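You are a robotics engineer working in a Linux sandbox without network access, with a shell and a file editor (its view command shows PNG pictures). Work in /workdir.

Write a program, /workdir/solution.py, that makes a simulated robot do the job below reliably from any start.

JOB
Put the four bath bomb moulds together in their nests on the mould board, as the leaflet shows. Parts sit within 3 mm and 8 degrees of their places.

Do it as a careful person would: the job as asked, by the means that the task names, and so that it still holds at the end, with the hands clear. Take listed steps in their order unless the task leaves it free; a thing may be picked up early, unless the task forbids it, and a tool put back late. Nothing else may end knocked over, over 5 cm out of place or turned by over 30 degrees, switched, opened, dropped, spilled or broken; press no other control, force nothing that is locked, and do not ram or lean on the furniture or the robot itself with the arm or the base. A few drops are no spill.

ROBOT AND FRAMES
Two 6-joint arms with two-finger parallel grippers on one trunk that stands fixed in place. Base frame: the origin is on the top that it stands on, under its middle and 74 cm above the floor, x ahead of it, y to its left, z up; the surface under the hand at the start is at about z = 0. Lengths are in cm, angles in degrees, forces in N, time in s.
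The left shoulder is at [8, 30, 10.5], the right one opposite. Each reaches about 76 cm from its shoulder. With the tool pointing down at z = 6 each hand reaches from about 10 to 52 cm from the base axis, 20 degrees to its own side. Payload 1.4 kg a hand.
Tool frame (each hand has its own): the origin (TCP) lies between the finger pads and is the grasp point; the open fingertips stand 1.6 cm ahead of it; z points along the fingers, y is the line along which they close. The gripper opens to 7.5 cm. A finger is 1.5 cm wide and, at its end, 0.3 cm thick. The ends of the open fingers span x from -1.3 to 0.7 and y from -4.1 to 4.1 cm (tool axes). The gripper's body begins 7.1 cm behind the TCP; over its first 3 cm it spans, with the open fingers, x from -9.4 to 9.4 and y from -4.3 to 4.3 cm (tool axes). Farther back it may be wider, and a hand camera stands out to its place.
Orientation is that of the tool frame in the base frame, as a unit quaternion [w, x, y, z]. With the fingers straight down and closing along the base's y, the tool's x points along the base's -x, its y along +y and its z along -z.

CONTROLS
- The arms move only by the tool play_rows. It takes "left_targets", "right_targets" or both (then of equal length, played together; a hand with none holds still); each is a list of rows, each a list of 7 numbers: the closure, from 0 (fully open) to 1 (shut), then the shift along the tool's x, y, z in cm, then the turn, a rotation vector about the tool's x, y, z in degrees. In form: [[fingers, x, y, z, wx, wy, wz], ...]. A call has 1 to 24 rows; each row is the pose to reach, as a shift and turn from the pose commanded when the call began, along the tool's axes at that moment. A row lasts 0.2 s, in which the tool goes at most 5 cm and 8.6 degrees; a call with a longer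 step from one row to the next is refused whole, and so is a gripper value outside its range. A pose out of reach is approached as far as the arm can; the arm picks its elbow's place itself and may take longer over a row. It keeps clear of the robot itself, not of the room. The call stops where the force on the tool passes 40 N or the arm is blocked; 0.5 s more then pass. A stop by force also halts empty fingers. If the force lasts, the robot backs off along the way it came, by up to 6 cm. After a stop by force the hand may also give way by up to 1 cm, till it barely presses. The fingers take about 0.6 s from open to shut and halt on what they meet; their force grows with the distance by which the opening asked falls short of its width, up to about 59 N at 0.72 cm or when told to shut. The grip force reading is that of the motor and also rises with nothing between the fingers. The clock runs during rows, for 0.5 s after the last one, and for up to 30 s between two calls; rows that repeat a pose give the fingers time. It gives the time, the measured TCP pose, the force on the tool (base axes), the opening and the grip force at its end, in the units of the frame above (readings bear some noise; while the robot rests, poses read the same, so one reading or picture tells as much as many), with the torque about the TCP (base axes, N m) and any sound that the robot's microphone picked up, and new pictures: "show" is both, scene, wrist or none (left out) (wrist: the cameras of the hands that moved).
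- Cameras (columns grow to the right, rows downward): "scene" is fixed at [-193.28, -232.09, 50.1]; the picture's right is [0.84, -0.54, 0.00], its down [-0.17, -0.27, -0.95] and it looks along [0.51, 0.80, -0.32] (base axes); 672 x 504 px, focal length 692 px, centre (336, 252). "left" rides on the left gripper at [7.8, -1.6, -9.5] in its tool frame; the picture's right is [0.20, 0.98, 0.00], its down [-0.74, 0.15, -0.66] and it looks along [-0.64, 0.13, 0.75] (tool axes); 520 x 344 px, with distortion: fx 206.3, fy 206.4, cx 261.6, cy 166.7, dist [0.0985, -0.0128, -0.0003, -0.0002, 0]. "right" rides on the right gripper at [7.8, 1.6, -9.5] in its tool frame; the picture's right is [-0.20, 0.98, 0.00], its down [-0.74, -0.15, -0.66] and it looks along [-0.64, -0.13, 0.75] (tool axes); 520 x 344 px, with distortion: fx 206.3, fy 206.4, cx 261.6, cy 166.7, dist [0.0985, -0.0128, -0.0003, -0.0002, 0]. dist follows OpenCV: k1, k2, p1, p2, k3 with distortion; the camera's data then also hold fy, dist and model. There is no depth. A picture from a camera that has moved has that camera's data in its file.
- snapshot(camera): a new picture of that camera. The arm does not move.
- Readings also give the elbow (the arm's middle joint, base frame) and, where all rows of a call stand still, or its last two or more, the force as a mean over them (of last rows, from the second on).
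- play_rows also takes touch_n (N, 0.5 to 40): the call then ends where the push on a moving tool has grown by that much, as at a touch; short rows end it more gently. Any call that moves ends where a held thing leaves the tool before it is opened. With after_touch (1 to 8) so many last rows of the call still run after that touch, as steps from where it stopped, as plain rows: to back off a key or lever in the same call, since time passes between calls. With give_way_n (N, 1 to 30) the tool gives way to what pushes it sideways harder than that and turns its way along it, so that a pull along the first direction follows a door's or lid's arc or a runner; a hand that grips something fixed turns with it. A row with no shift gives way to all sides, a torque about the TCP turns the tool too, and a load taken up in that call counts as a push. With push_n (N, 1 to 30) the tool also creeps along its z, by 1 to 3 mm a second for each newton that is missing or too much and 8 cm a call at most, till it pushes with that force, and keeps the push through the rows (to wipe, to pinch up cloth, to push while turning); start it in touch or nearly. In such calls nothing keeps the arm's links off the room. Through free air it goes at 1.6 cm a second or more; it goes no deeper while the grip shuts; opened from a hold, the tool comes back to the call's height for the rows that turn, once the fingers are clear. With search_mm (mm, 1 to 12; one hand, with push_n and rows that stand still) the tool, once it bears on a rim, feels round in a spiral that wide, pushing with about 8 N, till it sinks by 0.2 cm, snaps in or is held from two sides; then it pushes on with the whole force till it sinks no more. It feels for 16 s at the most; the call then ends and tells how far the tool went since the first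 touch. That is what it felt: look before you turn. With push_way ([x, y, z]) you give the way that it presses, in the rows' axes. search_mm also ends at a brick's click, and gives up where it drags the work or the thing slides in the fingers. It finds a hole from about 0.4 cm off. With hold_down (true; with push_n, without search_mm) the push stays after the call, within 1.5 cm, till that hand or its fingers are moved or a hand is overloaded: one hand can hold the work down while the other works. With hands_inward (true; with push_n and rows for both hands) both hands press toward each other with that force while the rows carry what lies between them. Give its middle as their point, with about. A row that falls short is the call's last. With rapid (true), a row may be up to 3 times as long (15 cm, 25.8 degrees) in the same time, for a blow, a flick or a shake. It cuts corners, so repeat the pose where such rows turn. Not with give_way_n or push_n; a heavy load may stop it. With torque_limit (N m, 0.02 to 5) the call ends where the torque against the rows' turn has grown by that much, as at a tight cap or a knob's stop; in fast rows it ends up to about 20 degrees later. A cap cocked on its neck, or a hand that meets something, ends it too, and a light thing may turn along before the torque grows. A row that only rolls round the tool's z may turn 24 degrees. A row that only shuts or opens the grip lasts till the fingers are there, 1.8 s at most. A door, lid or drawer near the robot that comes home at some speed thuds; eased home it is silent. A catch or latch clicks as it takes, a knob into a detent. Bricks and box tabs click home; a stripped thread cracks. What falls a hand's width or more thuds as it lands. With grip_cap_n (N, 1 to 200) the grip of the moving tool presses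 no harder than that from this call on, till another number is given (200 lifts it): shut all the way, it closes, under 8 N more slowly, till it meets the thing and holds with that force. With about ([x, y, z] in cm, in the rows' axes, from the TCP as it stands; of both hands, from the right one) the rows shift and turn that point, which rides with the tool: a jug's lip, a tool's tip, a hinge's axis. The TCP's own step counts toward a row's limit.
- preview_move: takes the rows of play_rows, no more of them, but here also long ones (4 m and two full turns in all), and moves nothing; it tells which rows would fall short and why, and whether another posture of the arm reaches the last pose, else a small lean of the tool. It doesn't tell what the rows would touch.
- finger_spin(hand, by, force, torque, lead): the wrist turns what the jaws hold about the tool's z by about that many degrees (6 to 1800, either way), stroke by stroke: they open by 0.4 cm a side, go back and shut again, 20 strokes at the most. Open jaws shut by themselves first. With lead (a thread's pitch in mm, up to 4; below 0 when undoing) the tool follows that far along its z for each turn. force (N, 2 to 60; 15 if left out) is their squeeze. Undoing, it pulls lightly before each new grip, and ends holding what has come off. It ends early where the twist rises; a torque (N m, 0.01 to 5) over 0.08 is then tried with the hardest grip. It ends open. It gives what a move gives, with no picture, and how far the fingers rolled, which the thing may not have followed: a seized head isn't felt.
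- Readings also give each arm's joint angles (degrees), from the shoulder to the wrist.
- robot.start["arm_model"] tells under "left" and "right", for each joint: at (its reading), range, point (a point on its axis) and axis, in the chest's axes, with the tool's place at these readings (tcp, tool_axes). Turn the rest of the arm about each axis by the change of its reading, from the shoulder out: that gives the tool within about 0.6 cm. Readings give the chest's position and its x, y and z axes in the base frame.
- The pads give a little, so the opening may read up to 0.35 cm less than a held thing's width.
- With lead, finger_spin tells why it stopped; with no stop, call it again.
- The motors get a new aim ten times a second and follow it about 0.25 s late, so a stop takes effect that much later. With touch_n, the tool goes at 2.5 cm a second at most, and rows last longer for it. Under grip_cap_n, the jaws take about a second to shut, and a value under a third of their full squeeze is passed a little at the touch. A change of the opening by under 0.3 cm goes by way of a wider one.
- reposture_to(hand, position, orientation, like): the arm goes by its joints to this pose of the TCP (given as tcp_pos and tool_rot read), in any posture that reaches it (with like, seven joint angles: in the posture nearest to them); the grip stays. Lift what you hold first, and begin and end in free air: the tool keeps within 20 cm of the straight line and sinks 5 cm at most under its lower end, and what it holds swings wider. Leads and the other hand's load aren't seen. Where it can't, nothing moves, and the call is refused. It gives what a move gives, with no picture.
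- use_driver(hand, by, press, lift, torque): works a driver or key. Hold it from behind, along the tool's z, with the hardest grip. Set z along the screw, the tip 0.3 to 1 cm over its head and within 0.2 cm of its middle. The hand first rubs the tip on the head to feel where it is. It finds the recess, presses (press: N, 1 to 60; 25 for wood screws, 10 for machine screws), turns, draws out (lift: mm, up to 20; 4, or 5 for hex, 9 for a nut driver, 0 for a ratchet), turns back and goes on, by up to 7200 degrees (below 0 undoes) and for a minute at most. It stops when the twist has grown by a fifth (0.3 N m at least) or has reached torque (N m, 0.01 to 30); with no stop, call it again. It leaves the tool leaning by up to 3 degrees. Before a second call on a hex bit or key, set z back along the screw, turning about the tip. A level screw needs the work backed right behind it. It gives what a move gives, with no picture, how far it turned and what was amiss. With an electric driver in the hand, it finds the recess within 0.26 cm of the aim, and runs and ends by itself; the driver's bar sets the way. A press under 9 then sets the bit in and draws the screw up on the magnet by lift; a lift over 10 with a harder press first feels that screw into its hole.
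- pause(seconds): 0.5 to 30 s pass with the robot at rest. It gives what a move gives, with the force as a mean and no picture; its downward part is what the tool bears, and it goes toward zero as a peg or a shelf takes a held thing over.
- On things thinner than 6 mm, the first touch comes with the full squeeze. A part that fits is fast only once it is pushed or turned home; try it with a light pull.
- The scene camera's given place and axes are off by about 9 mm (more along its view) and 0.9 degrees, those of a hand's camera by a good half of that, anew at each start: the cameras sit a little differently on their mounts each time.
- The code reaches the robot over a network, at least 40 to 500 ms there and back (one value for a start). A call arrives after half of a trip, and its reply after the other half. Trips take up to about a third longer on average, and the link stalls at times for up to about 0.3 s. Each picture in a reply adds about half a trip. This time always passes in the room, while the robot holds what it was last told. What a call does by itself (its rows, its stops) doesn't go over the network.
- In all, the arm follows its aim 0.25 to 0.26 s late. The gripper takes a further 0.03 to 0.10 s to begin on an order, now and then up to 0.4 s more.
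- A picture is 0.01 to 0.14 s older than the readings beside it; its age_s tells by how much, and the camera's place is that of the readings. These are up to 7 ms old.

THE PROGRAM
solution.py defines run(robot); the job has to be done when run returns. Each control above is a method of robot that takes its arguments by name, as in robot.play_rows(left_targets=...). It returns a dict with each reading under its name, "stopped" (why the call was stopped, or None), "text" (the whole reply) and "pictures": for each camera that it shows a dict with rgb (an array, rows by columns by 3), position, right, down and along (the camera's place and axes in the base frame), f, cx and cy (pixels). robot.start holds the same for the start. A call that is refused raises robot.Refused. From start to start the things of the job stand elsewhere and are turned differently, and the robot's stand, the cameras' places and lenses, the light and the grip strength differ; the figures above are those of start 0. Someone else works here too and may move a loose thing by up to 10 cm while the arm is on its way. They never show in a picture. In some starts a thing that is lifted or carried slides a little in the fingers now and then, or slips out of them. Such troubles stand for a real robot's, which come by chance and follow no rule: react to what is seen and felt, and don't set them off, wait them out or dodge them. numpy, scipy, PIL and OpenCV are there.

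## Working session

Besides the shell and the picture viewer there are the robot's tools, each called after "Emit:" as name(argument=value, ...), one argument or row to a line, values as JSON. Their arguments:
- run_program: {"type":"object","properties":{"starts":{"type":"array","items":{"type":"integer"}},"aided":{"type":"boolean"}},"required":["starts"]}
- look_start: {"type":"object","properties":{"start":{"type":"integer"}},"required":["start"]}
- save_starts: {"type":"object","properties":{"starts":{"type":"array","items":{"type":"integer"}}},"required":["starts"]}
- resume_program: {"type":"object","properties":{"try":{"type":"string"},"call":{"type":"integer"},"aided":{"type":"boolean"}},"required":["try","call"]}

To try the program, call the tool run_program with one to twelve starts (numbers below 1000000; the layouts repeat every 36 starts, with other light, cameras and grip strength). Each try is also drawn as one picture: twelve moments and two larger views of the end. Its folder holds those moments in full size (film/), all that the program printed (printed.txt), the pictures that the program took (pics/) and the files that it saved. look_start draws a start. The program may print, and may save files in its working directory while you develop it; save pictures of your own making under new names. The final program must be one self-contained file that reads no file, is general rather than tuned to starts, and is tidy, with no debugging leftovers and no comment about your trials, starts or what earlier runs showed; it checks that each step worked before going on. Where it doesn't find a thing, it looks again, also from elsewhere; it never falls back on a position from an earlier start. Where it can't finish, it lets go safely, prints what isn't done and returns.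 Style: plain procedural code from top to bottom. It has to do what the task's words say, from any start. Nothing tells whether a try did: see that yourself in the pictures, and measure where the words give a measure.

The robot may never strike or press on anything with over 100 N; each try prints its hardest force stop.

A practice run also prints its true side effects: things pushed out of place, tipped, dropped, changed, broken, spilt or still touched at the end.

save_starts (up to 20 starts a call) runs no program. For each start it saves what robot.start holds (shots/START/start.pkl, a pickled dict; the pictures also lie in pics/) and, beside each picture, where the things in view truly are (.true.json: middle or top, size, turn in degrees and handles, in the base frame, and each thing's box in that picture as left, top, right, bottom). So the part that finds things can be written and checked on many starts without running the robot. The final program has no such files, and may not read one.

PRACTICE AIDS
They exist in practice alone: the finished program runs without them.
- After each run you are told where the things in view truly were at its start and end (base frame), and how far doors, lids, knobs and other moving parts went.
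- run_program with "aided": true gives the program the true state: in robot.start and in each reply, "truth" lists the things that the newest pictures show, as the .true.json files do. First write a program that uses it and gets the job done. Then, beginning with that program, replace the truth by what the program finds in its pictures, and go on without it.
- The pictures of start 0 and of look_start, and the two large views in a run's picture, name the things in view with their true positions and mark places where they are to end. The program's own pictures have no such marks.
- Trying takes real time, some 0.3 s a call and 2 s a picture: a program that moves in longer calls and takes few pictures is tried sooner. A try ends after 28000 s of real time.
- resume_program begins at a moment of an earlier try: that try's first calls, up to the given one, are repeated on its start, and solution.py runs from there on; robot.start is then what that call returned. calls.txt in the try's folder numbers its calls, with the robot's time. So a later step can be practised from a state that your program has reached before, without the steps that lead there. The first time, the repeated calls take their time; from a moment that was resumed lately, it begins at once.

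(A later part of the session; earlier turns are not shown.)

```bash
cd /workdir/src; cat c_move.py
```

```text
# ---------------------------------------------------------------- keeping clear

def arm_balls(arm, q, opening):
    """Balls that cover the hand and, after those, the arm: centres, radii and how many are the hand's."""
    (shoulder, elbow, wrist, centre), T = arm_points(arm, q)
    body = np.vstack([BODY_BALLS, (*arm.mount[:3, 3], 2.0)])
    pitch = q[..., 1:4].sum(-1)
    motor = vector(-np.cos(pitch) * np.cos(q[..., 0]), -np.cos(pitch) * np.sin(q[..., 0]), np.sin(pitch))
    links = [centre, centre + 3 * motor, centre + 6.5 * motor, wrist, (2 * wrist + elbow) / 3,
             (wrist + 2 * elbow) / 3, elbow, (elbow + shoulder) / 2]
    points = [apply(T, on_fingers(FINGER_POINTS, opening)), apply(T, body[:, :3]), np.stack(links, -2)]
    radii = np.r_[np.zeros(2 * len(FINGER_POINTS)), body[:, 3], 3.3, 3.3, 3.3, 3.8, 3.8, 3.8, 5, 4.5]
    return np.concatenate(points, -2), radii, len(radii) - len(links)


def posts_of(S, name):
    """Upright cylinders that cover a part: x, y, radius, top."""
    T, height = where(S, name), HEIGHT[kind_of(name)]
    if tilt_of(T) > 0.2 or name in S.lost:
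        x, y, z = centre_of(S, name)
        return [(x, y, 3.8, z + 3)]
    x, y, z = T[:3, 3]
    if kind_of(name) == "plunger":
        return [(x, y, 2.5, z + 1.6), (x, y, 1.35, z + height)]
    return [(x, y, 2.5 if kind_of(name) == "base" else 2.9, z + height)]


def posts_but(S, skip):
    """The cylinders of all parts that are neither held nor skipped."""
    return [post for name, thing in S.things.items() if name != "board" and name not in skip
            and thing.on not in HANDS for post in posts_of(S, name)]


def post_gaps(points, posts):
    x, y, radius, top = np.reshape(posts, (-1, 4)).T
    out = np.hypot(points[..., :1] - x, points[..., 1:2] - y) - radius
    up = points[..., 2:] - top
    gaps = np.hypot(np.maximum(out, 0), np.maximum(up, 0)) + np.minimum(np.maximum(out, up), 0)
    return gaps.min(-1, initial=99)


def hull_gaps(points, corners):
    planes = ConvexHull(corners).equations
    return (points @ planes[:, :3].T + planes[:, 3]).max(-1)


def load_points(name):
    """Points round the bottom and the top of a part."""
    top = 1.3 if kind_of(name) == "plunger" else 2.8
    return np.vstack([np.c_[polygon(2.8, 10), np.zeros(10)], np.c_[polygon(top, 6), [HEIGHT[kind_of(name)]] * 6]])


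def body_gaps(S, arm, points, on_hand):
    """How far points of an arm are from the mast and the feet of the arms."""
    posts = [(-0.5, 0, 3.5, 99), (-0.9, 0, 7, 4.6), (*S.arms[HANDS[arm.hand == "left"]].base[:2], 8, 16)]
    own = post_gaps(points, [(*arm.base[:2], 6, 15)]) + 99 * (np.arange(points.shape[-2]) >= on_hand)
    return np.minimum(post_gaps(points, posts), own)


def clearance(S, arm, q, opening, skip=(), load=None, other_parked=True):
    """The room left, beyond a safe margin, at these true joint angles; and the lowest point's height."""
    points, radii, on_hand = arm_balls(arm, q, opening)
    floor = np.full(len(radii), 1.0)
    floor[[0, 1, len(FINGER_POINTS), len(FINGER_POINTS) + 1]] = -1.0
    if load is not None:
        points = np.concatenate([apply(forward(arm, q), load), points], -2)
        radii, floor = np.r_[np.zeros(len(load)), radii], np.r_[np.full(len(load), -1.0), floor]
        on_hand += len(load)
    other = S.arms[HANDS[arm.hand == "left"]]
    gaps = [points[..., 2] - floor, (body_gaps(S, arm, points, on_hand) + radii + 1.2) / 2,
            post_gaps(points, posts_but(S, skip)) - 0.5]
    if "board" not in skip:
        gaps.append(hull_gaps(points, apply(where(S, "board"), box_corners((-9, -9, -5), (9, 9, RIM_TOP)))) - 0.2)
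    gaps += [(hull_gaps(points, apply(S.leaflet, corners)) + radii) / 2 - 0.15 for corners in leaflet_boxes()]
    gaps.append(S.leaflet[0, 3] + 22 - points[..., 0])
    other_q = inverse(other, from_polar(other, home_of(other))) if other_parked else other.q
    centres, sizes, _ = arm_balls(other, other_q, other.opening)
    for centre, size in zip(centres[-15:], sizes[-15:]):
        gaps.append(length(points - centre) - size - 4)
    return (np.min(gaps, 0) - radii).min(-1) + S.slack, (points[..., 2] - radii).min(-1)


def joint_room(q):
    return np.minimum(q - JOINT_LOW, JOINT_HIGH - q).min(-1)


def pose_costs(S, arm, T, opening, skip=()):
    """How awkward tool poses are; infinite where out of reach or too near to anything."""
    q = inverse(arm, T)
    room = joint_room(q - S.state[arm.slot][:6]) - rad(1)
    costs, ok = np.full(room.shape, np.inf), room > 0
    if ok.any():
        gap = clearance(S, arm, q[ok], np.broadcast_to(opening, ok.shape)[ok], skip)[0]
        costs[ok] = np.where(gap > 0, 3 * np.exp(-np.maximum(gap, 0) / 0.55) + 1.5 * np.exp(-room[ok] / rad(4))
                             + 0.05 * q[ok][:, 5] ** 2 + 0.3 * q[ok][:, 4] ** 2, np.inf)
    return costs


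# ---------------------------------------------------------------- moving

def to_polar(arm, T):
    """A tool pose about the arm's axis: bearing, radius, height, yaw, lean, bank and outward tilt."""
    x, y, _ = T[:3, 3] - arm.base
    bearing = np.arctan2(y, x)
    yaw, pitch, bank = Rotation.from_matrix(turn(2, -bearing) @ T[:3, :3] @ DOWN).as_euler("ZYX")
    return np.array([bearing, np.hypot(x, y), T[2, 3], yaw, -pitch, bank, 0])


def from_polar(arm, polar):
    bearing, radius, z, yaw, lean, bank, tilt = np.moveaxis(np.asarray(polar, float), -1, 0)
    R = turn(2, bearing) @ turn(1, -tilt) @ turn(2, yaw) @ turn(1, -lean) @ turn(0, bank) @ DOWN
    return pose(R, vector(arm.base[0] + radius * np.cos(bearing), arm.base[1] + radius * np.sin(bearing), z))


def polar_gap(a, b):
    return length((b - a) * [(a[1] + b[1]) / 2, 1, 1, 12, 15, 15, 15])


def path_through(arm, corners):
    legs = [np.linspace(a, b, int(polar_gap(a, b) / 1.5) + 2)[1:] for a, b in zip(corners, corners[1:])]
    return from_polar(arm, np.vstack([corners[:1]] + legs))


def rows_for(arm, poses):
    steps = twist(inv(forward(arm, arm.aim)) @ poses)
    for before, turned in zip(steps[:, 3:], steps[1:, 3:]):
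        if length(turned - before) > np.pi:
            turned *= 1 - 2 * np.pi / length(turned)
    rows = np.c_[np.full(len(steps), arm.closure), steps[:, :3], np.degrees(steps[:, 3:])]
    return {arm.hand + "_targets": rows.tolist()}


def kept_from(S, arm, q):
    """Which of these joint commands the robot's own guard would cut short. It is asked only near its body."""
    q = q[np.linspace(0, len(q) - 1, min(len(q), 24)).round().astype(int)]
    points, radii, on_hand = arm_balls(arm, q, arm.opening)
    short = None
    if (body_gaps(S, arm, points, on_hand) - radii).min() < 3:
        with suppress(S.robot.Refused):
            preview = S.robot.preview_move(**rows_for(arm, forward(arm, q)))
            short = re.search(r"fall short: row ([\d, ]+)", preview["text"])
    return np.isin(np.arange(1, len(q) + 1), list(map(int, re.findall(r"\d+", short[1]))) if short else [])


def clear_paths(S, arm, goal, opening):
    """Paths to a goal that keep clear: first the shortest that are high enough to pass over any part."""
    a, b = to_polar(arm, tool_now(S, arm)), to_polar(arm, goal)
    load = apply(own_pose(S, arm.held), load_points(arm.held)) if arm.held else None
    random, routes, others = np.random.default_rng(0), [[a, b]], []
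    for k in range(500):
        height, radius, tilt = random.uniform((8, 18, -0.3), (20, 55, 0.4))
        vias = np.array([a, b])
        vias[:, 1] = np.clip(vias[:, 1], min(radius, 22), radius)
        vias[:, 2] = np.maximum(vias[:, 2], height)
        vias[:, 6] = max(tilt, 0) * (k % 3 > 0)
        if k % 2:
            vias += random.normal(0, (0.15, 3, 1.5, 0.2, 0.1, 0, 0), (2, 7))
        routes.append([a, *vias, b])
    for route in sorted(routes, key=lambda route: sum(map(polar_gap, route, route[1:]))):
        path = path_through(arm, route)
        q = inverse(arm, path)
        room = joint_room(q - S.state[arm.slot][:6])
        if room.min() < min(room[0], room[-1], rad(2)) - 0.005:
            continue
        gap, lowest = clearance(S, arm, q, opening, load=load, other_parked=False)
        way = np.r_[0, np.cumsum(length(np.diff(path[:, :3, 3], axis=0)))]
        spare = gap - np.minimum(1.2, np.minimum(gap[0] + 0.15 * way, gap[-1] + 0.15 * (way[-1] - way)))
        aside = [length(path[:, :2, 3] - path[end, :2, 3]) for end in (0, -1)]
        above = lowest - np.minimum(7, np.minimum(lowest[0] + 0.6 * aside[0], lowest[-1] + 0.6 * aside[1]))
        if spare.min() > -0.2 and above.min() > -1:
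            yield path
        elif spare.min() > -0.2 or gap.min() > min(gap[0], gap[-1], 0) - 0.1:
            others.append((min(spare.min(), -0.2) + 0.1 * min(above.min(), 0), path))
    yield from (path for _, path in sorted(others, key=lambda other: -other[0]))


def plan_path(S, arm, goal, opening, onward=()):
    """A clear path to a goal that the robot's guard lets the arm follow, and go on from to further poses."""
    for _, path in zip(range(12), clear_paths(S, arm, goal, opening)):
        short = kept_from(S, arm, joints_for(S, arm, np.array([*path[1:], *onward])) + arm.sag)
        if not short.any():
            return path
        if short[-1]:
            break
    raise NoWay("there is no clear way for the %s arm" % arm.hand)


def play(S, arm, poses, **options):
    """Play commanded poses as rows. A stop is trouble."""
    try:
        reply = S.robot.play_rows(**rows_for(arm, poses), **options)
    except S.robot.Refused as refusal:
        raise Trouble("a move was refused: %s" % refusal)
    take_readings(arm, reply)
    arm.aim = inverse(arm, poses[-1])
    if reply["stopped"] or "out of reach" in reply["text"]:
        arm.aim, arm.in_step = arm.q, False
        raise Trouble("the %s arm stopped: %s" % (arm.hand, reply["stopped"] or "it fell short"))
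    return reply


def get_in_step(S, arm):
    """Go to a pose given outright, so that the commanded pose is known again."""
    T = raised(forward(arm, arm.aim), 0.3)
    x, y, z, w = Rotation.from_matrix(T[:3, :3]).as_quat()
    try:
        take_readings(arm, S.robot.reposture_to(hand=arm.hand, position=T[:3, 3].tolist(), orientation=[w, x, y, z]))
    except S.robot.Refused:
        return
    arm.aim, arm.in_step = inverse(arm, T), True


def stand(S, arm, **options):
    return play(S, arm, forward(arm, arm.aim)[None], **options)


def look(S, arm):
    return make_view(arm, stand(S, arm, show="wrist")["pictures"][arm.hand])


def set_opening(S, arm, opening):
    arm.closure = float(np.clip(1 - opening / FULL_OPENING, 0, 1))
    stand(S, arm, grip_cap_n=GRIP_FORCE)


def drag(motion):
    """How far the command has to lead the joints against their friction in this motion."""
    return FRICTION * np.tanh(motion / rad(0.15))


def note_sag(arm, motion, trust):
    """What the joints trail their command by, beyond friction, is sag under their load."""
    arm.sag = np.clip(arm.sag + trust * (arm.aim - arm.q - drag(motion) - arm.sag), -rad(2), rad(2))


def follow(S, arm, path):
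    """Run along true tool poses, starting and ending each call gently."""
    q = np.clip(joints_for(S, arm, path) + arm.sag, JOINT_LOW, JOINT_HIGH)
    q += (arm.aim - q[0]) * np.linspace(1, 0, len(q))[:, None]
    steps = twist(inv(forward(arm, q[:-1])) @ forward(arm, q[1:]))
    effort = np.r_[0, np.cumsum(np.maximum(length(steps[:, :3]) / 2.6, length(steps[:, 3:]) / rad(5.2)) + 1e-6)]
    marks = np.linspace(0, effort[-1], int(effort[-1] / 21) + 2)
    for start, end in zip(marks, marks[1:]):
        s = np.linspace(0, 1, int(end - start) + 4)[1:]
        at = start + (end - start) * s * s * (3 - 2 * s)
        play(S, arm, forward(arm, vector(*[np.interp(at, effort, angles) for angles in q.T])))
    note_sag(arm, q[-1] - q[-2], 0.8)


def swing_to(S, arm, polar):
    follow(S, arm, path_through(arm, [to_polar(arm, tool_now(S, arm)), np.array(polar, float)]))


def home_of(arm):
    return np.array([rad(55) * np.sign(arm.base[1]), 22, 19, 0, rad(20), 0, 0])


def park(S, arm):
    if polar_gap(to_polar(arm, tool_now(S, arm)), home_of(arm)) > 5:
        follow(S, arm, plan_path(S, arm, from_polar(arm, home_of(arm)), arm.opening))


def travel(S, arm, goal, opening=None, onward=()):
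    """Take an arm to a pose, with the other arm out of its way. The fingers narrow before, and widen after."""
    park(S, S.arms[HANDS[arm.hand == "left"]])
    fade_wobble(S, arm, joints_for(S, arm, goal))
    opening = opening or arm.opening
    path = plan_path(S, arm, goal, min(opening, arm.opening), onward)
    if opening < arm.opening - 0.1:
        set_opening(S, arm, opening)
    follow(S, arm, path)
    if not arm.in_step:
        get_in_step(S, arm)
    if opening > arm.opening + 0.1 and not arm.held:
        set_opening(S, arm, opening)


def creep(S, arm, goal, tolerance, tries, point=np.eye(4), free=True):
    """Bring a point that rides with the tool straight to a pose close by, making up for sag and friction."""
    wanted = joints_for(S, arm, goal @ inv(point))
    if joint_room(wanted) < -rad(2):
        raise Trouble("the %s arm is at the end of its reach" % arm.hand)
    for _ in range(tries):
        q, start, end = arm.q, forward(arm, arm.q), forward(arm, wanted)
        step = twist(inv(start) @ end)
        if max(length(((end - start) @ point)[:3, 3] * (1, 1, 0.5)), 4 * length(step[3:])) < tolerance:
            break
        count = min(21, int(max(length(step[:3]) / 0.7, length(step[3:]) / rad(3))) + 1)
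        path = inverse(arm, start @ nudge(np.minimum(np.arange(count + 2) / count, 1)[:, None] * step))
        path = np.clip(path + arm.sag + drag(wanted - q), JOINT_LOW, JOINT_HIGH)[count == 1:]
        if count > 1 and kept_from(S, arm, path).any():
            raise Trouble("the %s arm would come too near the robot's body" % arm.hand)
        play(S, arm, forward(arm, path))
        note_sag(arm, arm.q - q, 0.4 * free)


def raised(T, height):
    return pose(t=vector(0, 0, height)) @ T


# ---------------------------------------------------------------- looking round

def sweep(S, arm, bearings, lean):
    """Pictures from a ring so near to the arm's own axis that nothing on the table reaches it."""
    for bearing in bearings:
        swing_to(S, arm, (rad(bearing) * np.sign(arm.base[1]), 22, 19, 0, rad(lean), 0, 0))
        S.views.append(look(S, arm))
    swing_to(S, arm, home_of(arm))


def survey(S):
    """Find the board and the leaflet, and with them the errors of both arms and their cameras."""
    for arm in S.arms.values():
        swing_to(S, arm, np.r_[to_polar(arm, tool_now(S, arm))[0], home_of(arm)[1:]])
        get_in_step(S, arm)
        swing_to(S, arm, home_of(arm))
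    for bearings, lean in (((45, 15, -15, -45, -70), 15), ((30, 0, -30, -58), 28), ((30, 0, -30, -58), 10)):
        for arm in S.arms.values():
            sweep(S, arm, bearings, lean)
            views = [view for view in S.views if view.arm is arm]
            if len(views) == len(bearings):
                fit_mount(arm, views)
                for view in views:
                    view.free = ~gripper_mask(arm, view.opening)
        if sum(find_board(S, view) for view in S.views) and find_leaflet(S):
            return
        S.things = {}
    raise Trouble("the board or the leaflet is not to be seen")


def viewpoints(S, arm, spots):
    """Clear poses to look from, and how well each shows each spot."""
    grid = np.meshgrid(rad(np.arange(-100, 101, 20)), (20, 28, 36, 44), (13, 18), rad([-95, -50, 0, 50, 95]),
                       rad([-15, 5, 25]), 0, 0)
    poses = from_polar(arm, np.reshape(grid, (7, -1)).T)
    poses = poses[pose_costs(S, arm, poses, FULL_OPENING) < 0.7]
    cameras = poses @ arm.mount
    seen = apply(inv(cameras), spots)
    uv = pixels(arm.lens, seen)
    room = cv2.distanceTransform(np.pad(~gripper_mask(arm, FULL_OPENING), 1).astype(np.uint8), cv2.DIST_L2, 3)
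    whole = (seen[..., 2] > 1) & (sample(room, uv) > 3.5 * arm.lens.focal[0] / np.maximum(seen[..., 2], 1))
    steep = (cameras[:, 2:3, 3] - spots[:, 2]) / length(seen)
    return poses, whole * np.clip((55 - length(seen)) / 25, 0, 1) * np.clip((steep - 0.25) / 0.3, 0, 1)


def search(S, spots, interest, found, most):
    """Look from one place after another, at what is of most interest, until found(view) says so."""
    options = {hand: viewpoints(S, arm, spots) for hand, arm in S.arms.items()}
    interest = np.array(interest, float)
    for _ in range(most):
        gains = {}
        for hand, (poses, shows) in options.items():
            far = length(twist(inv(tool_now(S, S.arms[hand])) @ poses) * [1, 1, 1, 10, 10, 10])
            gains[hand] = shows @ interest / (1 + far / 150)
        hand = max(gains, key=lambda hand: gains[hand].max(initial=0))
        if gains[hand].max(initial=0) == 0:
            break
        k, (poses, shows) = gains[hand].argmax(), options[hand]
        interest *= 1 - 0.85 * shows[k]
        shows[length(twist(inv(poses[k]) @ poses) * [1, 1, 1, 10, 10, 10]) < 9] = 0
        try:
            travel(S, S.arms[hand], poses[k], None if S.arms[hand].held else FULL_OPENING)
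        except Trouble:
            continue
        S.views.append(look(S, S.arms[hand]))
        if found(S.views[-1]):
            return True
    return False


def table_spots(S):
    """A grid over the part of the table that belongs to the job."""
    x, y = np.reshape(np.meshgrid(np.arange(-40, 18, 3), np.arange(-54, 49, 3)), (2, -1))
    spots = apply(S.leaflet, vector(x, y, 2.0))
    outside = np.min([hull_gaps(spots, apply(S.leaflet, corners)) for corners in leaflet_boxes()], 0) > 1
    feet = [(0, 0, 6, 9)] + [(*arm.base[:2], 6, 9) for arm in S.arms.values()]
    return spots[outside & (post_gaps(spots, feet) > 0)]


def examine(S, name, spot, guesses):
    """Look at a spot from several sides. Tells whether a part is there, in a pose guessed or in any other."""
    options = [(arm, *viewpoints(S, arm, spot[None])) for arm in S.arms.values()]
    arm, poses, shows = max(options, key=lambda option: option[2].sum() * (1 + (option[0] is S.views[-1].arm)))
    ways = (poses @ arm.mount)[:, :3, 3] - spot
    worth = shows[:, 0] * np.clip(22 / length(ways), 0, 1)
    ways /= length(ways)[:, None]
    views, blobs = [], []
    for _ in range(6):
        if len(views) == 4 or worth.max(initial=0) == 0:
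            break
        k = worth.argmax()
        worth *= np.minimum(length(ways - ways[k]), 1)
        with suppress(Trouble):
            travel(S, arm, poses[k], FULL_OPENING)
            view = look(S, arm)
            if guesses and find_in_seat(S, view, name):
                return True
            blob = find_stray(S, view, name, spot)
            if blob is not None and length(blob.at - spot) < 9:
                blobs.append(blob)
            elif not guesses:
                worth *= 0.5 * bool(blobs)
                continue
            views.append(view)
    return len(views) > 1 and find_stance(S, name, views, blobs, guesses)


def examine_mould(S, name):
    """Look whether a part that was last seen over one of the moulds has landed in or on it."""
    for family, at in NEST.items():
        tall = any(HEIGHT[kind_of(other)] > 4 for other in S.done if family_of(other) == family)
        spot = apply(where(S, "board"), [(*at, 7 if tall else 3)])[0]
        if name in S.things and length((centre_of(S, name) - spot)[:2]) < 4:
            return examine(S, name, spot, cocked_poses(S, name) if family == family_of(name) else [])
    return False


def search_parts(S):
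    """Look for upright parts where the pictures so far showed the table least well."""
    spots = table_spots(S)
    interest = np.prod([1 - 0.7 * shown_in(S, view, spots) for view in S.views], 0)

    def found(view):
        find_parts(S, view, ORDER, 0.85)
        return all(name in S.things for name in ORDER)

    search(S, spots, interest, found, 12)


def failures_of(S, name):
    return sum(failed[0] == name for failed in S.failed)


def search_part(S, name):
    """Look for a part, however it lies: first about where it was last seen, then all over the table."""
    spots, examined = table_spots(S), []
    last = np.r_[where(S, name if name in S.things else "board")[:2, 3], 2]
    interest = 1 + 60 * np.exp(-(length(spots - last) / 11) ** 2) * (name in S.things)
    if failures_of(S, name) > 1:
        S.astray.add(name)

    def found(view):
        if len(examined) > 1:
            S.astray.discard(name)
        if name in find_parts(S, view, ORDER, 0.85) or find_in_seat(S, view, name):
            return True
        blob = find_stray(S, view, name, last)
        if blob is None or blob.reach > 42 or length(spots - blob.at).min() > 7:
            return False
        if len(examined) > 5 or sum(length(blob.at - spot) < 6 for spot in examined) > 1:
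            return False
        examined.append(blob.at)
        return examine(S, name, blob.at, [])

    if not (examine_mould(S, name) or search(S, spots, interest, found, 22)):
        raise Impasse("the %s is not to be seen" % name)
    S.lost.discard(name)


def search_board(S):
    """Look for the board about where it was last seen, then farther off."""
    spots = table_spots(S)
    interest = 0.02 + np.exp(-(length(spots - where(S, "board")[:3, 3]) / 13) ** 2)
    if not search(S, spots, interest, lambda view: find_board(S, view), 14):
        raise Impasse("the board is not to be seen")
    S.lost.discard("board")


def shown_in(S, view, spots):
    seen = apply(inv(camera_pose(S, view)), spots)
    free = cv2.erode(view.free.astype(np.uint8), np.ones((41, 41)), borderValue=0)
    return (seen[:, 2] > 1) & (length(seen) < 42) & (sample(free, pixels(view.arm.lens, seen)[None])[0] > 0)


def study_board(S):
    """Look at the board from several sides with each arm, which shows the arms' errors."""
    spots = apply(where(S, "board"), [(*at, RIM_TOP) for at in NEST.values()])
    for arm in S.arms.values():
        poses, shows = viewpoints(S, arm, spots)
        q, visited = inverse(arm, poses), [view.q for view in S.views if view.arm is arm]
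        for _ in range(3):
            novelty = np.min([length((q - other) * [2, 2, 2, 1.5, 1.5, 0.7]) for other in visited], 0)
            worth = np.minimum(novelty, 1.5) * np.maximum(shows.sum(1) - 2.2, 0)
            if worth.max(initial=0) > 0:
                visited.append(q[worth.argmax()])
                try:
                    travel(S, arm, poses[worth.argmax()])
                except Trouble:
                    continue
                S.views.append(look(S, arm))
                find_board(S, S.views[-1])
    find_leaflet(S)
```

```bash
cd /workdir/src; sed -n 1,330p d_job.py
```

```text
# ---------------------------------------------------------------- planning grasps

def grip_lines(name):
    """The lines along which a part can be gripped: angle, middle between the pads, width and cost."""
    family, kind = name.split()
    outline = SHAPES[name].prisms[2 if kind == "plunger" else 0][0]
    if kind == "plunger" or family == "round":
        return [(rad(angle), outline.mean(0), np.ptp(outline[:, 0]), 0) for angle in range(0, 180, 15)]
    lines = []
    for angle, cost in {"heart": [(41, 0), (-41, 0), (0, 0.4), (90, 1), (17, 2.5), (-17, 2.5), (67, 3.5), (-67, 3.5)],
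                        "hexagon": [(30 * k, 1.6 * (k % 2 == 0)) for k in range(6)],
                        "star": [(72 * k, 0) for k in range(5)]}[family]:
        axes = turn(2, rad(angle))[:2, :2]
        across, along = (outline @ axes).T
        ends = [along[across > across.max() - 0.04], along[across < across.min() + 0.04]]
        centre = axes @ [(across.max() + across.min()) / 2, (max(map(min, ends)) + min(map(max, ends))) / 2]
        lines.append((rad(angle), centre, np.ptp(across), cost))
    return lines


def grasp_table(rows, depth):
    """Tool poses in a part's frame, each with the part's width there, an opening and a cost."""
    poses, widths, spares, costs = map(np.array, zip(*rows))
    return Record(poses=poses, widths=widths, openings=np.minimum(widths + spares, FULL_OPENING), costs=costs,
                  depth=depth)


def top_grasps(name):
    """Grasps from above. For tight places some have a narrow opening, or the hand banked to one side."""
    kind, rows = kind_of(name), []
    depth, spare, bank = {"base": (0.8, 2.2, 8), "plunger": (1.15, 3.6, 12)}.get(kind, (2.2, 2.2, 12))
    styles = [(spare, 0, 0), (1.1, 0, 0.7), (1.5, rad(bank), 2), (1.5, -rad(bank), 2)]
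    for (angle, centre, width, cost), side, lean, (spare, bank, extra) in product(
            grip_lines(name), rad([90, -90]), rad(LEANS), styles):
        G = flat(0, 0, 0, angle + side) @ pose(turn(0, bank)) @ hand_pose((0, 0, 0), 0, lean)
        pad, tips = apply(G, [(-0.15, 0, 1.6 - depth / 2)])[0], apply(G, FINGER_POINTS[:2] * (1, 0, 1))
        G[:3, 3] = (*(centre - pad[:2]), HEIGHT[kind] - depth - tips[:, 2].min())
        rows.append((G, width, spare, cost + extra + ((lean - rad(14)) / rad(28)) ** 2))
    return grasp_table(rows, depth)


def end_grasps(name):
    """Grasps by its two ends, or by the faces of a plunger's head, for a part that lies in a tight place."""
    outline, rows = outline_of(family_of(name)), []
    width = SHAPES[name].prisms[0][3] if kind_of(name) == "plunger" else HEIGHT[kind_of(name)]
    for angle, side, (tips, extra) in product(rad(np.arange(0, 360, 15)), rad([90, -90]), ((1.1, 0), (1.5, 1))):
        G = flat(0, 0, width / 2, angle) @ pose(turn(1, -np.pi / 2) @ turn(2, side), (tips + 1.6, 0, 0))
        beneath = (outline @ turn(2, angle)[:2, :2])[:, 0].max()
        rows.append((G, width, 1.4, 3 + extra + 3 * max(2.3 - beneath, 0)))
    return rows


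def side_grasps(name):
    """Grasps at the waist, or at a plunger's knob, for a part that has fallen over."""
    plunger, rows = kind_of(name) == "plunger", []
    height = 4.6 if plunger else HEIGHT[kind_of(name)] / 2
    for (angle, centre, width, cost), side, lean, (spare, extra) in product(
            grip_lines(name), rad([90, -90]), rad(SIDE_LEANS), ((2.2, 0), (1.2, 0.7))):
        if lean > rad(-80) or not plunger:
            G = hand_pose((*centre, height), angle + side, lean) @ pose(t=(0.1, 0, -0.5 - 0.2 * plunger))
            rows.append((G, width, spare, cost / 2 + extra))
    return grasp_table(rows + end_grasps(name), 3.7)


GRASPS = {name: top_grasps(name) for name in ORDER}
SIDE_GRASPS = {name: side_grasps(name) for name in ORDER}


def backed_off(T, rise):
    """Tool poses drawn back, between straight up and along the fingers, until they are higher by rise."""
    way = np.array([0, 0, 0.6]) - T[..., :3, 2]
    return pose(t=way * rise / way[..., 2:]) @ T


def beside(S, name):
    """The things that the fingers come close to when they grip a part."""
    return ["board"] + kin_of(name) if S.things[name].on == "board" else [name]


def rim_costs(S, name, T, opening):
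    """How far fingertips that open at these tool poses would catch the rim of a pan and drag it to the part."""
    tips = apply(T, on_fingers(FINGER_POINTS[:2], opening))
    beyond = np.max([-np.sign(off_rim(pan, [centre_of(S, name)])) * off_rim(pan, tips) for pan in S.pans], 0)
    return 4 * (np.clip(beyond + 0.65, 0, 1.5) * np.clip((PAN_RIM + 0.3 - tips[..., 2]) / 0.3, 0, 1)).max(-1)


def screened(S, arm, name, T):
    """At which of these tool poses other parts stand between the camera and a part."""
    middle = centre_of(S, name)
    sight = middle + np.linspace(0.15, 0.9, 12)[:, None] * ((T @ arm.mount)[:, None, :3, 3] - middle)
    return post_gaps(sight, posts_but(S, beside(S, name))).min(1) < 0


def pick_costs(S, arm, name, grasps):
    """For each grasp: how awkward it is to get there with open fingers. Those that failed count as worse."""
    T, skip = where(S, name) @ grasps.poses, beside(S, name)
    over = backed_off(T, grasps.depth + 2.5)
    costs = (grasps.costs + rim_costs(S, name, T, grasps.openings) + pose_costs(S, arm, T, grasps.openings, skip)
             + 0.5 * pose_costs(S, arm, over, grasps.openings, skip))
    if name in S.astray:
        costs += (T[:, 2, 1] / 0.25) ** 2 + 5 * screened(S, arm, name, over)
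    for failed_name, hand, G in S.failed:
        if (failed_name, hand) == (name, arm.hand):
            costs += 2 * (abs(grasps.poses - G).max((1, 2)) < 0.2)
    return np.where(T[:, 2, 2] < -0.55, costs, np.inf)


def turns_of(name):
    return flat(0, 0, 0, np.arange(SYMMETRY[family_of(name)]) * period_of(name))


def seat_costs(S, arm, name, grasps):
    """For each grasp and each of the part's like turns: how awkward it is to seat it."""
    seat, entry = seat_of(name)
    T = where(S, "board") @ seat @ turns_of(name) @ grasps[:, None]
    opening = GRASPS[name].widths.max() + 1.2
    skip = ["board"] + kin_of(name)
    over = raised(T, max(entry + 1.5, GRASPS[name].depth + 0.8))
    return (pose_costs(S, arm, T, opening, skip) + pose_costs(S, arm, over, opening, skip)) * 0.7


def plain_cells(S, view, xs, ys):
    """Which cells of the table a picture shows to be bare, and which it shows at all."""
    grey = cv2.GaussianBlur(view.image.mean(2), (0, 0), 1.0)
    slope = np.hypot(*np.gradient(np.log(grey + 20)))
    busy = ((slope > 0.022) | (length(view.chroma) > 0.05)).astype(np.uint8)
    busy, shown = from_above(S, view, cv2.dilate(busy, np.ones((5, 5))), xs, ys, 0.0)
    return shown & (busy == 0), shown


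def free_spots(S, name):
    """Bare places on the table, well away from everything else, to set a part down."""
    xs, ys = np.arange(10, 46, 0.5), np.arange(-40, 40, 0.5) + S.leaflet[1, 3]
    disc = cv2.getStructuringElement(cv2.MORPH_ELLIPSE, (15, 15))
    bare = np.any([cv2.erode(plain_cells(S, view, xs, ys)[0].astype(np.uint8), disc, borderValue=0)
                   for view in S.views], 0)
    spots = vector(*np.meshgrid(xs, ys), 0.0)[::3, ::3][bare[::3, ::3]]
    posts = posts_but(S, [name]) + [(0, 0, 8, 9)] + [(*arm.base[:2], 10, 9) for arm in S.arms.values()]
    gaps = [post_gaps(spots, posts + S.shunned),
            hull_gaps(spots, apply(S.leaflet, box_corners((0, -21, -9), (20, 21, 9)))),
            hull_gaps(spots, apply(where(S, "board"), box_corners((-9, -9, -9), (9, 9, 9)))) + 1]
    chosen = []
    for spot in spots[np.argsort(-np.min(gaps, 0))][:np.sum(np.min(gaps, 0) > 5)]:
        if all(length(spot - other) > 4 for other in chosen):
            chosen.append(spot)
    return np.reshape(chosen, (-1, 3))


def rest_costs(S, name, rests):
    """For poses of a part on the table: how awkward it is to bring it from there to its seat."""
    grasps, best = GRASPS[name], np.full(rests.shape[:-2], np.inf)
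    for arm in S.arms.values():
        costs = grasps.costs + seat_costs(S, arm, name, grasps.poses).min(1)
        for k in np.argsort(costs)[:24]:
            if costs[k] < np.inf:
                T = rests @ grasps.poses[k]
                best = np.minimum(best, costs[k] + 1.5 * pose_costs(S, arm, T, grasps.openings[k], [name]))
    return best


def rests_for(S, name):
    """Upright poses on bare places, and how awkward it is to go on from each."""
    spots = free_spots(S, name)
    rests = flat(spots[:, :1], spots[:, 1:2], 0, rad(np.arange(0, 360, 30))).reshape(-1, 4, 4)
    return rests, np.minimum(rest_costs(S, name, rests), 20)


def by_ends(G):
    return abs(G[2, 1]) > 0.7


def tipped(name, G, tilt):
    """The pose of a part that is held at G, tipped about a line across the fingers, just above the table."""
    line = np.arctan2(*G[1::-1, int(not by_ends(G))])
    T = pose(turn(2, line) @ turn(0, tilt) @ turn(2, -line)) @ inv(middle_of(name))
    return raised(T, 0.1 - apply(T, SHAPES[name].points)[:, 2].min())


def righting_costs(S, name, rests):
    """For poses of a part that lies alike in all of them: how awkward it is to grip it so as to stand it up."""
    grasps, best = SIDE_GRASPS[name], np.full(len(rests), 20.0)
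    T = rests[0] @ grasps.poses
    fitting = (abs(T[:, 2, 1]) < 0.1) & (T[:, 2, 2] < -0.7) & (grasps.poses[:, 2, 2] < -0.3)
    for arm, k in product(S.arms.values(), np.flatnonzero(fitting)[::2]):
        best = np.minimum(best, pose_costs(S, arm, rests @ grasps.poses[k], grasps.openings[k], [name]))
    return best


def plan_release(S, arm, name, G, width, rests, onward, thorough):
    """The best way to set down a part held at G: upright, tipped so little that it rights itself, or lying."""
    best = Record(cost=np.inf)
    tilts = [(tilt, cost) for tilt, cost in RELEASE_TILTS if tilt > 45 or not by_ends(G)]
    for (tilt, cost), sign, flip in product(tilts, (1, -1), flips_of(name)):
        T = rests @ tipped(name, inv(flip) @ G, sign * rad(tilt)) @ inv(flip)
        if len(T) and cost + onward.min() < best.cost and (T[0] @ G)[2, 2] < -0.5 and (tilt or sign > 0):
            costs = cost + 1.5 * pose_costs(S, arm, T @ G, min(width + 2.2, FULL_OPENING), [name])
            costs += onward if tilt < 45 else righting_costs(S, name, T) if thorough else onward.min()
            k = costs.argmin()
            if costs[k] < best.cost:
                best = Record(cost=costs[k], T=T[k], upright=tilt < 45, rest=rests[k] if tilt < 45 else T[k])
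    return best


def plan_moves(S, name):
    """Arms and grasps that bring a part to its seat or else to a better place, the best first."""
    fallen = tilt_of(where(S, name)) > rad(40)
    grasps, plans = (SIDE_GRASPS if fallen else GRASPS)[name], []
    picks = {hand: pick_costs(S, arm, name, grasps) for hand, arm in S.arms.items()}

    def plan(cost, hand, k, direct):
        return Record(cost=cost, arm=S.arms[hand], G=grasps.poses[k], width=grasps.widths[k],
                      opening=grasps.openings[k], depth=grasps.depth, direct=direct)

    for hand in () if fallen else HANDS:
        costs = picks[hand] + seat_costs(S, S.arms[hand], name, grasps.poses).min(1)
        plans += [plan(costs[k], hand, k, True) for k in np.argsort(costs)[:20]]
    plans.sort(key=lambda plan: plan.cost)
    while plans and plans[0].cost <= 3:
        yield plans.pop(0)
    rests, onward = rests_for(S, name)
    for hand, arm in S.arms.items():
        for k in np.argsort(picks[hand])[:30 if fallen else 20]:
            if picks[hand][k] < np.inf:
                release = plan_release(S, arm, name, grasps.poses[k], grasps.widths[k], rests, onward, False)
                plans.append(plan(picks[hand][k] + release.cost + 2, hand, k, False))
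    yield from sorted((plan for plan in plans if plan.cost < np.inf), key=lambda plan: plan.cost)


# ---------------------------------------------------------------- picking

def on_board(S):
    return ["board"] + [name for name, thing in S.things.items() if thing.on == "board"]


def move_thing(S, name, on, spread):
    """Note that a part, where it is now, has passed to a hand, the board or the table."""
    under = tool_now(S, S.arms[on]) if on in HANDS else where(S, "board") if on == "board" else np.eye(4)
    set_thing(S, name, on, inv(under) @ where(S, name), spread)


def approach(S, name):
    """Take a hand over a part by the best plan that there is a way for, with less room to spare if need be."""
    for S.slack in (0, 0.3, 0.6)[min(failures_of(S, name) // 3, 2):]:
        for plan in plan_moves(S, name):
            T = where(S, name) @ plan.G
            with suppress(NoWay):
                travel(S, plan.arm, backed_off(T, plan.depth + 2.5), plan.opening, [T])
                return plan
    S.lost.add(name)
    raise Impasse("no grasp brings the %s to its nest" % name)


def see_part(S, arm, name):
    """Look whether a part that is not held is still there, or near by, and what stands around it."""
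    view = look(S, arm)
    S.views.append(view)
    if S.things[name].on == "board":
        seen = name in observe(S, view, on_board(S))
    else:
        guess = ("table", where(S, name), (0.8, 0.8, 5, 8) if name in S.astray else (0.8, 0.25, 0.1, 8))
        seen = (name in find_parts(S, view, [name])
                or locate(S, view, name, [guess], (16, 12, 8, 5, 3, 3, 2, 2), 0.65)
                or name in observe(S, view, [name], (8, 5, 3, 3, 2, 2)))
        find_parts(S, view, [other for other in ORDER if other != name], 0.85)
        S.pans = [find_pan(S, [view], pan) if abs(off_rim(pan, [centre_of(S, name)])) < 7 else pan for pan in S.pans]
    if not seen:
        raise Lost(name)


def pick(S, name):
    """Go over a part, check by sight that all is as planned, grip it and lift it. Gives the arm."""
    for _ in range(4):
        plan, planned = approach(S, name), where(S, name)
        arm, rim = plan.arm, rim_costs(S, name, planned @ plan.G, plan.opening)
        S.failed.append((name, arm.hand, plan.G))
        see_part(S, arm, name)
        change, T = twist(inv(planned) @ where(S, name)), where(S, name) @ plan.G
        room = clearance(S, arm, inverse(arm, T), arm.opening, beside(S, name))[0]
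        if (length(change[:3]) < 1.5 and length(change[3:]) < rad(12) and room > -0.25
                and rim_costs(S, name, T, plan.opening) < rim + 1.2):
            break
        S.failed.pop()
    else:
        raise Trouble("the %s does not keep its place" % name)
    creep(S, arm, backed_off(where(S, name) @ plan.G, plan.depth + 0.6), 0.2, 2)
    if name not in observe(S, look(S, arm), [name]):
        raise Lost(name)
    for tolerance in (0.1, 0.1, 0.12, 0.15, 0.18):
        creep(S, arm, where(S, name) @ plan.G, tolerance, 1)
    set_opening(S, arm, 0)
    stand(S, arm)
    if not -0.7 - 0.3 * (name in S.astray) < arm.opening - plan.width < 0.4:
        set_opening(S, arm, plan.opening)
        raise Lost(name)
    move_thing(S, name, arm.hand, (0.25, 0.15, 2, 5 + 7 * (name in S.astray)))
    arm.held, arm.attempts, arm.taken_from = name, 0 if plan.direct else 3, tool_now(S, arm)
    lift_clear(S, arm)
    see_load(S, arm, look(S, arm))
    S.failed.pop()
    return arm


def lift_clear(S, arm):
    """Raise the held part straight up until it is clear of all around it, as far as the joints allow."""
    ends = raised(tool_now(S, arm), np.arange(0, 9, 0.5))
    points = apply(ends @ own_pose(S, arm.held), load_points(arm.held))
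    gaps = np.minimum(post_gaps(points, posts_but(S, ())), points[..., 2] - RIM_TOP).min(1)
    beyond = joint_room(joints_for(S, arm, ends)) < -rad(1)
    creep(S, arm, ends[np.argmax(np.minimum(gaps, 0.9) - 9 * beyond)], 0.3, 1)


def check_grip(arm):
    if arm.opening < EMPTY:
        raise Trouble("the %s has left the fingers" % arm.held)


def see_load(S, arm, view):
    """Measure how the part sits in the fingers."""
    name = arm.held
    check_grip(arm)
    T = own_pose(S, name)
    guesses = [(arm.hand, T, (0.3, 0.3, 4, 6))]
    guesses += [(arm.hand, pose(turn(1, rad(swing)), (0, 0, slide)) @ T, (0.4, 0.4, 6, 6))
                for slide, swing in ((0.6, 0), (0, 14), (0, -14), (0.6, 14), (0.6, -14), (0, 28), (0, -28))]
    if not (locate(S, view, name, guesses[:1], (12, 8, 5, 3, 3, 2, 2), 0.7)
            or locate(S, view, name, guesses, (16, 12, 8, 5, 3, 3, 2, 2), 0.55)):
        raise Trouble("the %s does not show in the fingers" % name)
```

```bash
cd /workdir/src; sed -n 331,640p d_job.py; cat ../mk.sh
```

```text
# ---------------------------------------------------------------- placing

def carry(S, arm, T, tolerance, tries, free=True):
    """Creep until the held part is at T."""
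    creep(S, arm, T, tolerance, tries, own_pose(S, arm.held), free)
    check_grip(arm)


def see_work(S, arm):
    """One picture of the held part and the board, which shows how they stand to each other."""
    view, name = look(S, arm), arm.held
    check_grip(arm)
    loosen(S, name, (0.015, 0.015, 0.15, 0.15))
    loosen(S, "board", (0.01, 0, 0, 0.03))
    seen = observe(S, view, on_board(S) + [name])
    if name not in seen:
        see_load(S, arm, view)
    if not set(seen) - {name}:
        if not (find_board(S, view) and observe(S, view, on_board(S) + [name])):
            raise Lost("board")
    return view


def check_holder(S, view, name):
    """Make sure that what a part goes over or into still stands in its seat."""
    holder = holder_of(name)
    if holder:
        count, share = fit_edges(S, view, [holder], (5, 3, 3, 2, 2)).fits[holder]
        if count >= 30 and share < 0.4:
            raise Lost(holder)


def off_seat(S, name):
    """A part's pose as seen from its seat."""
    return inv(where(S, "board") @ seat_of(name)[0]) @ where(S, name)


def turned_by(name, T):
    """How far a part at T is turned from the nearest of the turns in which it looks alike."""
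    return wrap(yaw_of(T), period_of(name)) * (family_of(name) != "round")


def goal_of(S, name, height, toward_holder=1.0):
    """A part's pose at a height over its seat, drawn a share of the way to where its holder stands."""
    now, holder = off_seat(S, name), holder_of(name)
    T = off_seat(S, holder) if holder else np.eye(4)
    yaw = yaw_of(now) - turned_by(name, now) + toward_holder * turned_by(name, T)
    return where(S, "board") @ seat_of(name)[0] @ flat(*(toward_holder * T[:2, 3]), height, yaw)


def miss_of(S, name, goal):
    """How far a part's bottom outline is off to the side of a goal."""
    T = inv(goal) @ where(S, name)
    return length(T[:2, 3]) + 2 * abs(turned_by(name, T))


def hover(S, arm, name):
    """Bring the held part over its seat, wherever the board turns out to be."""
    seat, entry = seat_of(name)
    for _ in range(4):
        costs = seat_costs(S, arm, name, inv(own_pose(S, name))[None])[0]
        if costs.min() == np.inf:
            raise Trouble("this grasp does not reach the nest of the %s" % name)
        T = where(S, "board") @ seat @ turns_of(name)[costs.argmin()] @ inv(own_pose(S, name))
        over, board = raised(T, entry + np.arange(4, 1, -0.5)), where(S, "board")
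        travel(S, arm, over[np.argmax(pose_costs(S, arm, over, arm.opening, kin_of(name)) < np.inf)], None, [T])
        view = see_work(S, arm)
        change = twist(inv(board) @ where(S, "board"))
        if length(change[:3]) < 1.5 and length(change[3:]) < rad(8):
            return check_holder(S, view, name)
    raise Trouble("the board does not keep its place")


def lower_past(S, arm, name, edge, toward_holder):
    """Line the held part up just over an edge and lower it past. Where it catches, try a little to one side."""
    for shift in ((0, 0), (0, 0), (0.14, 0), (-0.14, 0), (0, 0.14), (0, -0.14)):
        aside = pose(t=tool_now(S, arm)[:3, :2] @ shift * (1, 1, 0))
        for _ in range(3):
            carry(S, arm, aside @ goal_of(S, name, edge + 0.3, toward_holder), 0.07, 3)
            see_work(S, arm)
            if miss_of(S, name, aside @ goal_of(S, name, edge, toward_holder)) < 0.11:
                break
        carry(S, arm, aside @ goal_of(S, name, edge - 0.55, toward_holder), 0, 1, False)
        if off_seat(S, name)[2, 3] > edge - 0.25:
            carry(S, arm, aside @ goal_of(S, name, max(edge - 0.9, -0.3), toward_holder), 0, 1, False)
        if off_seat(S, name)[2, 3] < edge - 0.25:
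            return
    raise Trouble("the %s does not go in" % name)


def draw_back(S, arm, rise):
    """Draw the empty fingers up and back, less far if the joints don't allow it."""
    ends = np.array([backed_off(tool_now(S, arm), share * rise) for share in (1, 0.8, 0.6, 0.3)])
    creep(S, arm, ends[np.argmax(joint_room(joints_for(S, arm, ends)) > -rad(1))], 0.5, 1)


def let_go(S, arm, spare, rise):
    arm.held = None
    set_opening(S, arm, arm.opening + spare)
    stand(S, arm)
    draw_back(S, arm, rise)


def insert(S, arm, name):
    """Bring the held part over its seat, line it up by sight, lower it and let go."""
    entry, holder = seat_of(name)[1], holder_of(name)
    hover(S, arm, name)
    carry(S, arm, goal_of(S, name, entry + 1.2), 0.2, 1)
    see_work(S, arm)
    lower_past(S, arm, name, entry, 1)
    if holder:
        loosen(S, holder, (0.06, 0, 0, 1))
    if kind_of(name) == "sleeve":
        lower_past(S, arm, name, RIM_TOP - BOARD_TOP, 0.2)
    if kind_of(name) == "plunger":
        for height in np.linspace(entry - 0.5, 0.05, 4)[1:]:
            carry(S, arm, goal_of(S, name, height), 0, 1, False)
            if off_seat(S, name)[2, 3] > height + 0.6:
                break
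    see_work(S, arm)
    if off_seat(S, name)[2, 3] > 0.45 or tilt_of(off_seat(S, name)) > rad(5):
        raise Trouble("the %s does not go down" % name)
    move_thing(S, name, "board", (0.12, 0.15, 1.5, 3))
    let_go(S, arm, 1.3, GRASPS[name].depth + 2.5)


def is_seated(S, name):
    """A part that is level and all the way down is held in its place by the nest or the part around it."""
    T = off_seat(S, name)
    return (length(T[:2, 3]) < 0.55 and abs(T[2, 3]) < (0.36 if kind_of(name) == "plunger" else 0.27)
            and abs(turned_by(name, T)) < rad(14 if kind_of(name) == "base" else 7) and tilt_of(T) < rad(4))


def note_seated(S, name):
    """A seated part stands level at the height of its seat."""
    T = off_seat(S, name)
    set_thing(S, name, "board", seat_of(name)[0] @ flat(*T[:2, 3], 0, yaw_of(T)), (0.08, 0.01, 0.1, 1.5))
    S.done.append(name)
    S.astray.discard(name)


def put_away(S, arm):
    """Set the held part down on a place that is seen to be bare, from which it can be picked afresh."""
    name = arm.held
    plan = plan_release(S, arm, name, inv(own_pose(S, name)), arm.opening, *rests_for(S, name), True)
    if plan.cost == np.inf:
        S.slack = min(S.slack + 0.3, 0.6)
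        raise Trouble("there is no place to put the %s down" % name)
    T, spot = plan.T @ inv(own_pose(S, name)), (plan.rest @ middle_of(name))[:2, 3]
    S.shunned.append((*spot, 0, 9))
    over = raised(T, np.arange(7, 2, -1.0))
    travel(S, arm, over[np.argmax(pose_costs(S, arm, over, arm.opening) < np.inf)], None, [T])
    view = look(S, arm)
    check_grip(arm)
    with suppress(Trouble):
        see_load(S, arm, view)
    view.free &= cv2.dilate(silhouette(arm.lens, name, in_camera(S, view, name)).astype(np.uint8),
                            np.ones((17, 17))) == 0
    bare, shown = plain_cells(S, view, *(spot[:, None] + np.arange(-2.5, 2.6, 0.5)))
    if (shown & ~bare).sum() > 25 and arm.attempts < 7:
        raise Trouble("the place for the %s is taken" % name)
    carry(S, arm, raised(plan.T, 1.2), 0.2, 2)
    carry(S, arm, plan.T, 0.1, 2, False)
    S.shunned.pop()
    set_thing(S, name, "table", plan.rest, (1, 0.1, 0.1 if plan.upright else 5, 8))
    (S.astray.discard if plan.upright else S.astray.add)(name)
    let_go(S, arm, 2.2, 5)


def put_back(S, arm):
    """Set the held part down where it was picked up."""
    travel(S, arm, raised(arm.taken_from, 4), None, [arm.taken_from])
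    creep(S, arm, arm.taken_from, 0.2, 2)
    move_thing(S, arm.held, "table", (1, 0.1, 5, 8))
    let_go(S, arm, 1.3, 5)


# ---------------------------------------------------------------- the job

def advance(S, name):
    """Bring a part from wherever it is to its seat or to a better place, or first put away what is held."""
    if "board" in S.lost:
        search_board(S)
    arm = next((arm for arm in S.arms.values() if arm.held), None)
    if arm is None:
        S.slack = 0
        if name in S.lost or name not in S.things:
            search_part(S, name)
        if S.things[name].on == "board" and is_seated(S, name):
            return note_seated(S, name)
        arm = pick(S, name)
    arm.attempts += 1
    if arm.attempts > 3 or arm.held != name:
        return put_away(S, arm)
    insert(S, arm, name)
    see_part(S, arm, name)
    if is_seated(S, name):
        note_seated(S, name)


def note_lost(S, names):
    S.lost.update(names)
    S.done = [name for name in S.done if name not in names]


def note_dropped(S, arm):
    """Until it is found, a dropped part counts as standing on the highest thing under it."""
    name, arm.held = arm.held, None
    x, y, _ = centre_of(S, name)
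    tops = [top for *at, radius, top in posts_but(S, [name]) if length(np.subtract(at, (x, y))) < radius + 1]
    set_thing(S, name, "table", flat(x, y, max(tops, default=0)), (5, 5, 0, 0))
    note_lost(S, [name])
    S.astray.add(name)


def recover(S, trouble):
    """Note what has got lost, and draw a hand that is among the things up into the open."""
    if isinstance(trouble, Lost):
        note_lost(S, trouble.args)
    for arm in S.arms.values():
        if arm.held:
            stand(S, arm)
        if arm.held and arm.opening < EMPTY:
            note_dropped(S, arm)
        if arm.held:
            lift_clear(S, arm)
        elif tool_now(S, arm)[2, 3] < 13:
            draw_back(S, arm, min(15 - tool_now(S, arm)[2, 3], 5))
    if isinstance(trouble, Impasse) and S.done and "board" not in S.lost:
        check_board(S)


def find_all(S):
    """Look round for the board, the leaflet and the parts."""
    survey(S)
    study_board(S)
    for view in S.views:
        find_parts(S, view, ORDER, 0.85)
    if not all(name in S.things for name in ORDER):
        search_parts(S)
    find_leaflet(S)
    S.pans = [find_pan(S, S.views, S.leaflet @ flat(*at, 0)) for at in PAN_PLACES]


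def check_board(S):
    """Look over the board again, and strike off the parts that do not show in their seats."""
    unseen = set(S.done) - {holder_of(name) for name in S.done if kind_of(name) == "sleeve"}

    def found(view):
        for name in unseen:
            loosen(S, name, (0.05, 0.15, 1, 1))
        seen = observe(S, view, on_board(S)) or find_board(S, view) and observe(S, view, on_board(S))
        unseen.difference_update(name for name in seen or () if name in unseen and is_seated(S, name))
        return not unseen

    spots = apply(where(S, "board"), [(*at, 4) for at in NEST.values()])
    search(S, spots, np.ones(len(spots)), found, 6)
    note_lost(S, unseen)


def wind_up(S):
    """Set down what is still held and take the hands well away."""
    ways = ((0, put_away), (0.3, put_away), (0.3, put_back), (0.6, put_back))
    for arm, (S.slack, set_down) in product(S.arms.values(), ways):
        with suppress(Trouble):
            if arm.held:
                arm.attempts += 3
                set_down(S, arm)
            park(S, arm)


def left_to_do(S):
    return [name for name in ORDER if name not in S.done]


def assemble(S):
    """Put the parts in place in the leaflet's order, going back to any that is found to have left its place."""
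    patience = dict.fromkeys(ORDER, 28)
    while left_to_do(S) and patience[left_to_do(S)[0]] > 0:
        name = left_to_do(S)[0]
        patience[name] -= 1
        try:
            advance(S, name)
            if not left_to_do(S):
                check_board(S)
        except Trouble as trouble:
            print("%s: %s" % (name, "lost sight of the %s" % trouble if isinstance(trouble, Lost) else trouble))
            patience[name] -= 6 * isinstance(trouble, Impasse)
            with suppress(Trouble):
                recover(S, trouble)


def run(robot):
    S = new_world(robot)
    try:
        find_all(S)
        try:
            assemble(S)
        finally:
            wind_up(S)
    except Trouble as trouble:
        print(trouble)
    left = left_to_do(S)
    print("Not in place: %s." % ", ".join(left) if left else "All four moulds are put together.")
#!/bin/bash
cd /workdir
cat src/a_base.py src/b_see.py src/c_move.py src/d_job.py > core.py
cat core.py src/z_dev.py > solution.py
python3 -c "import solution"
```

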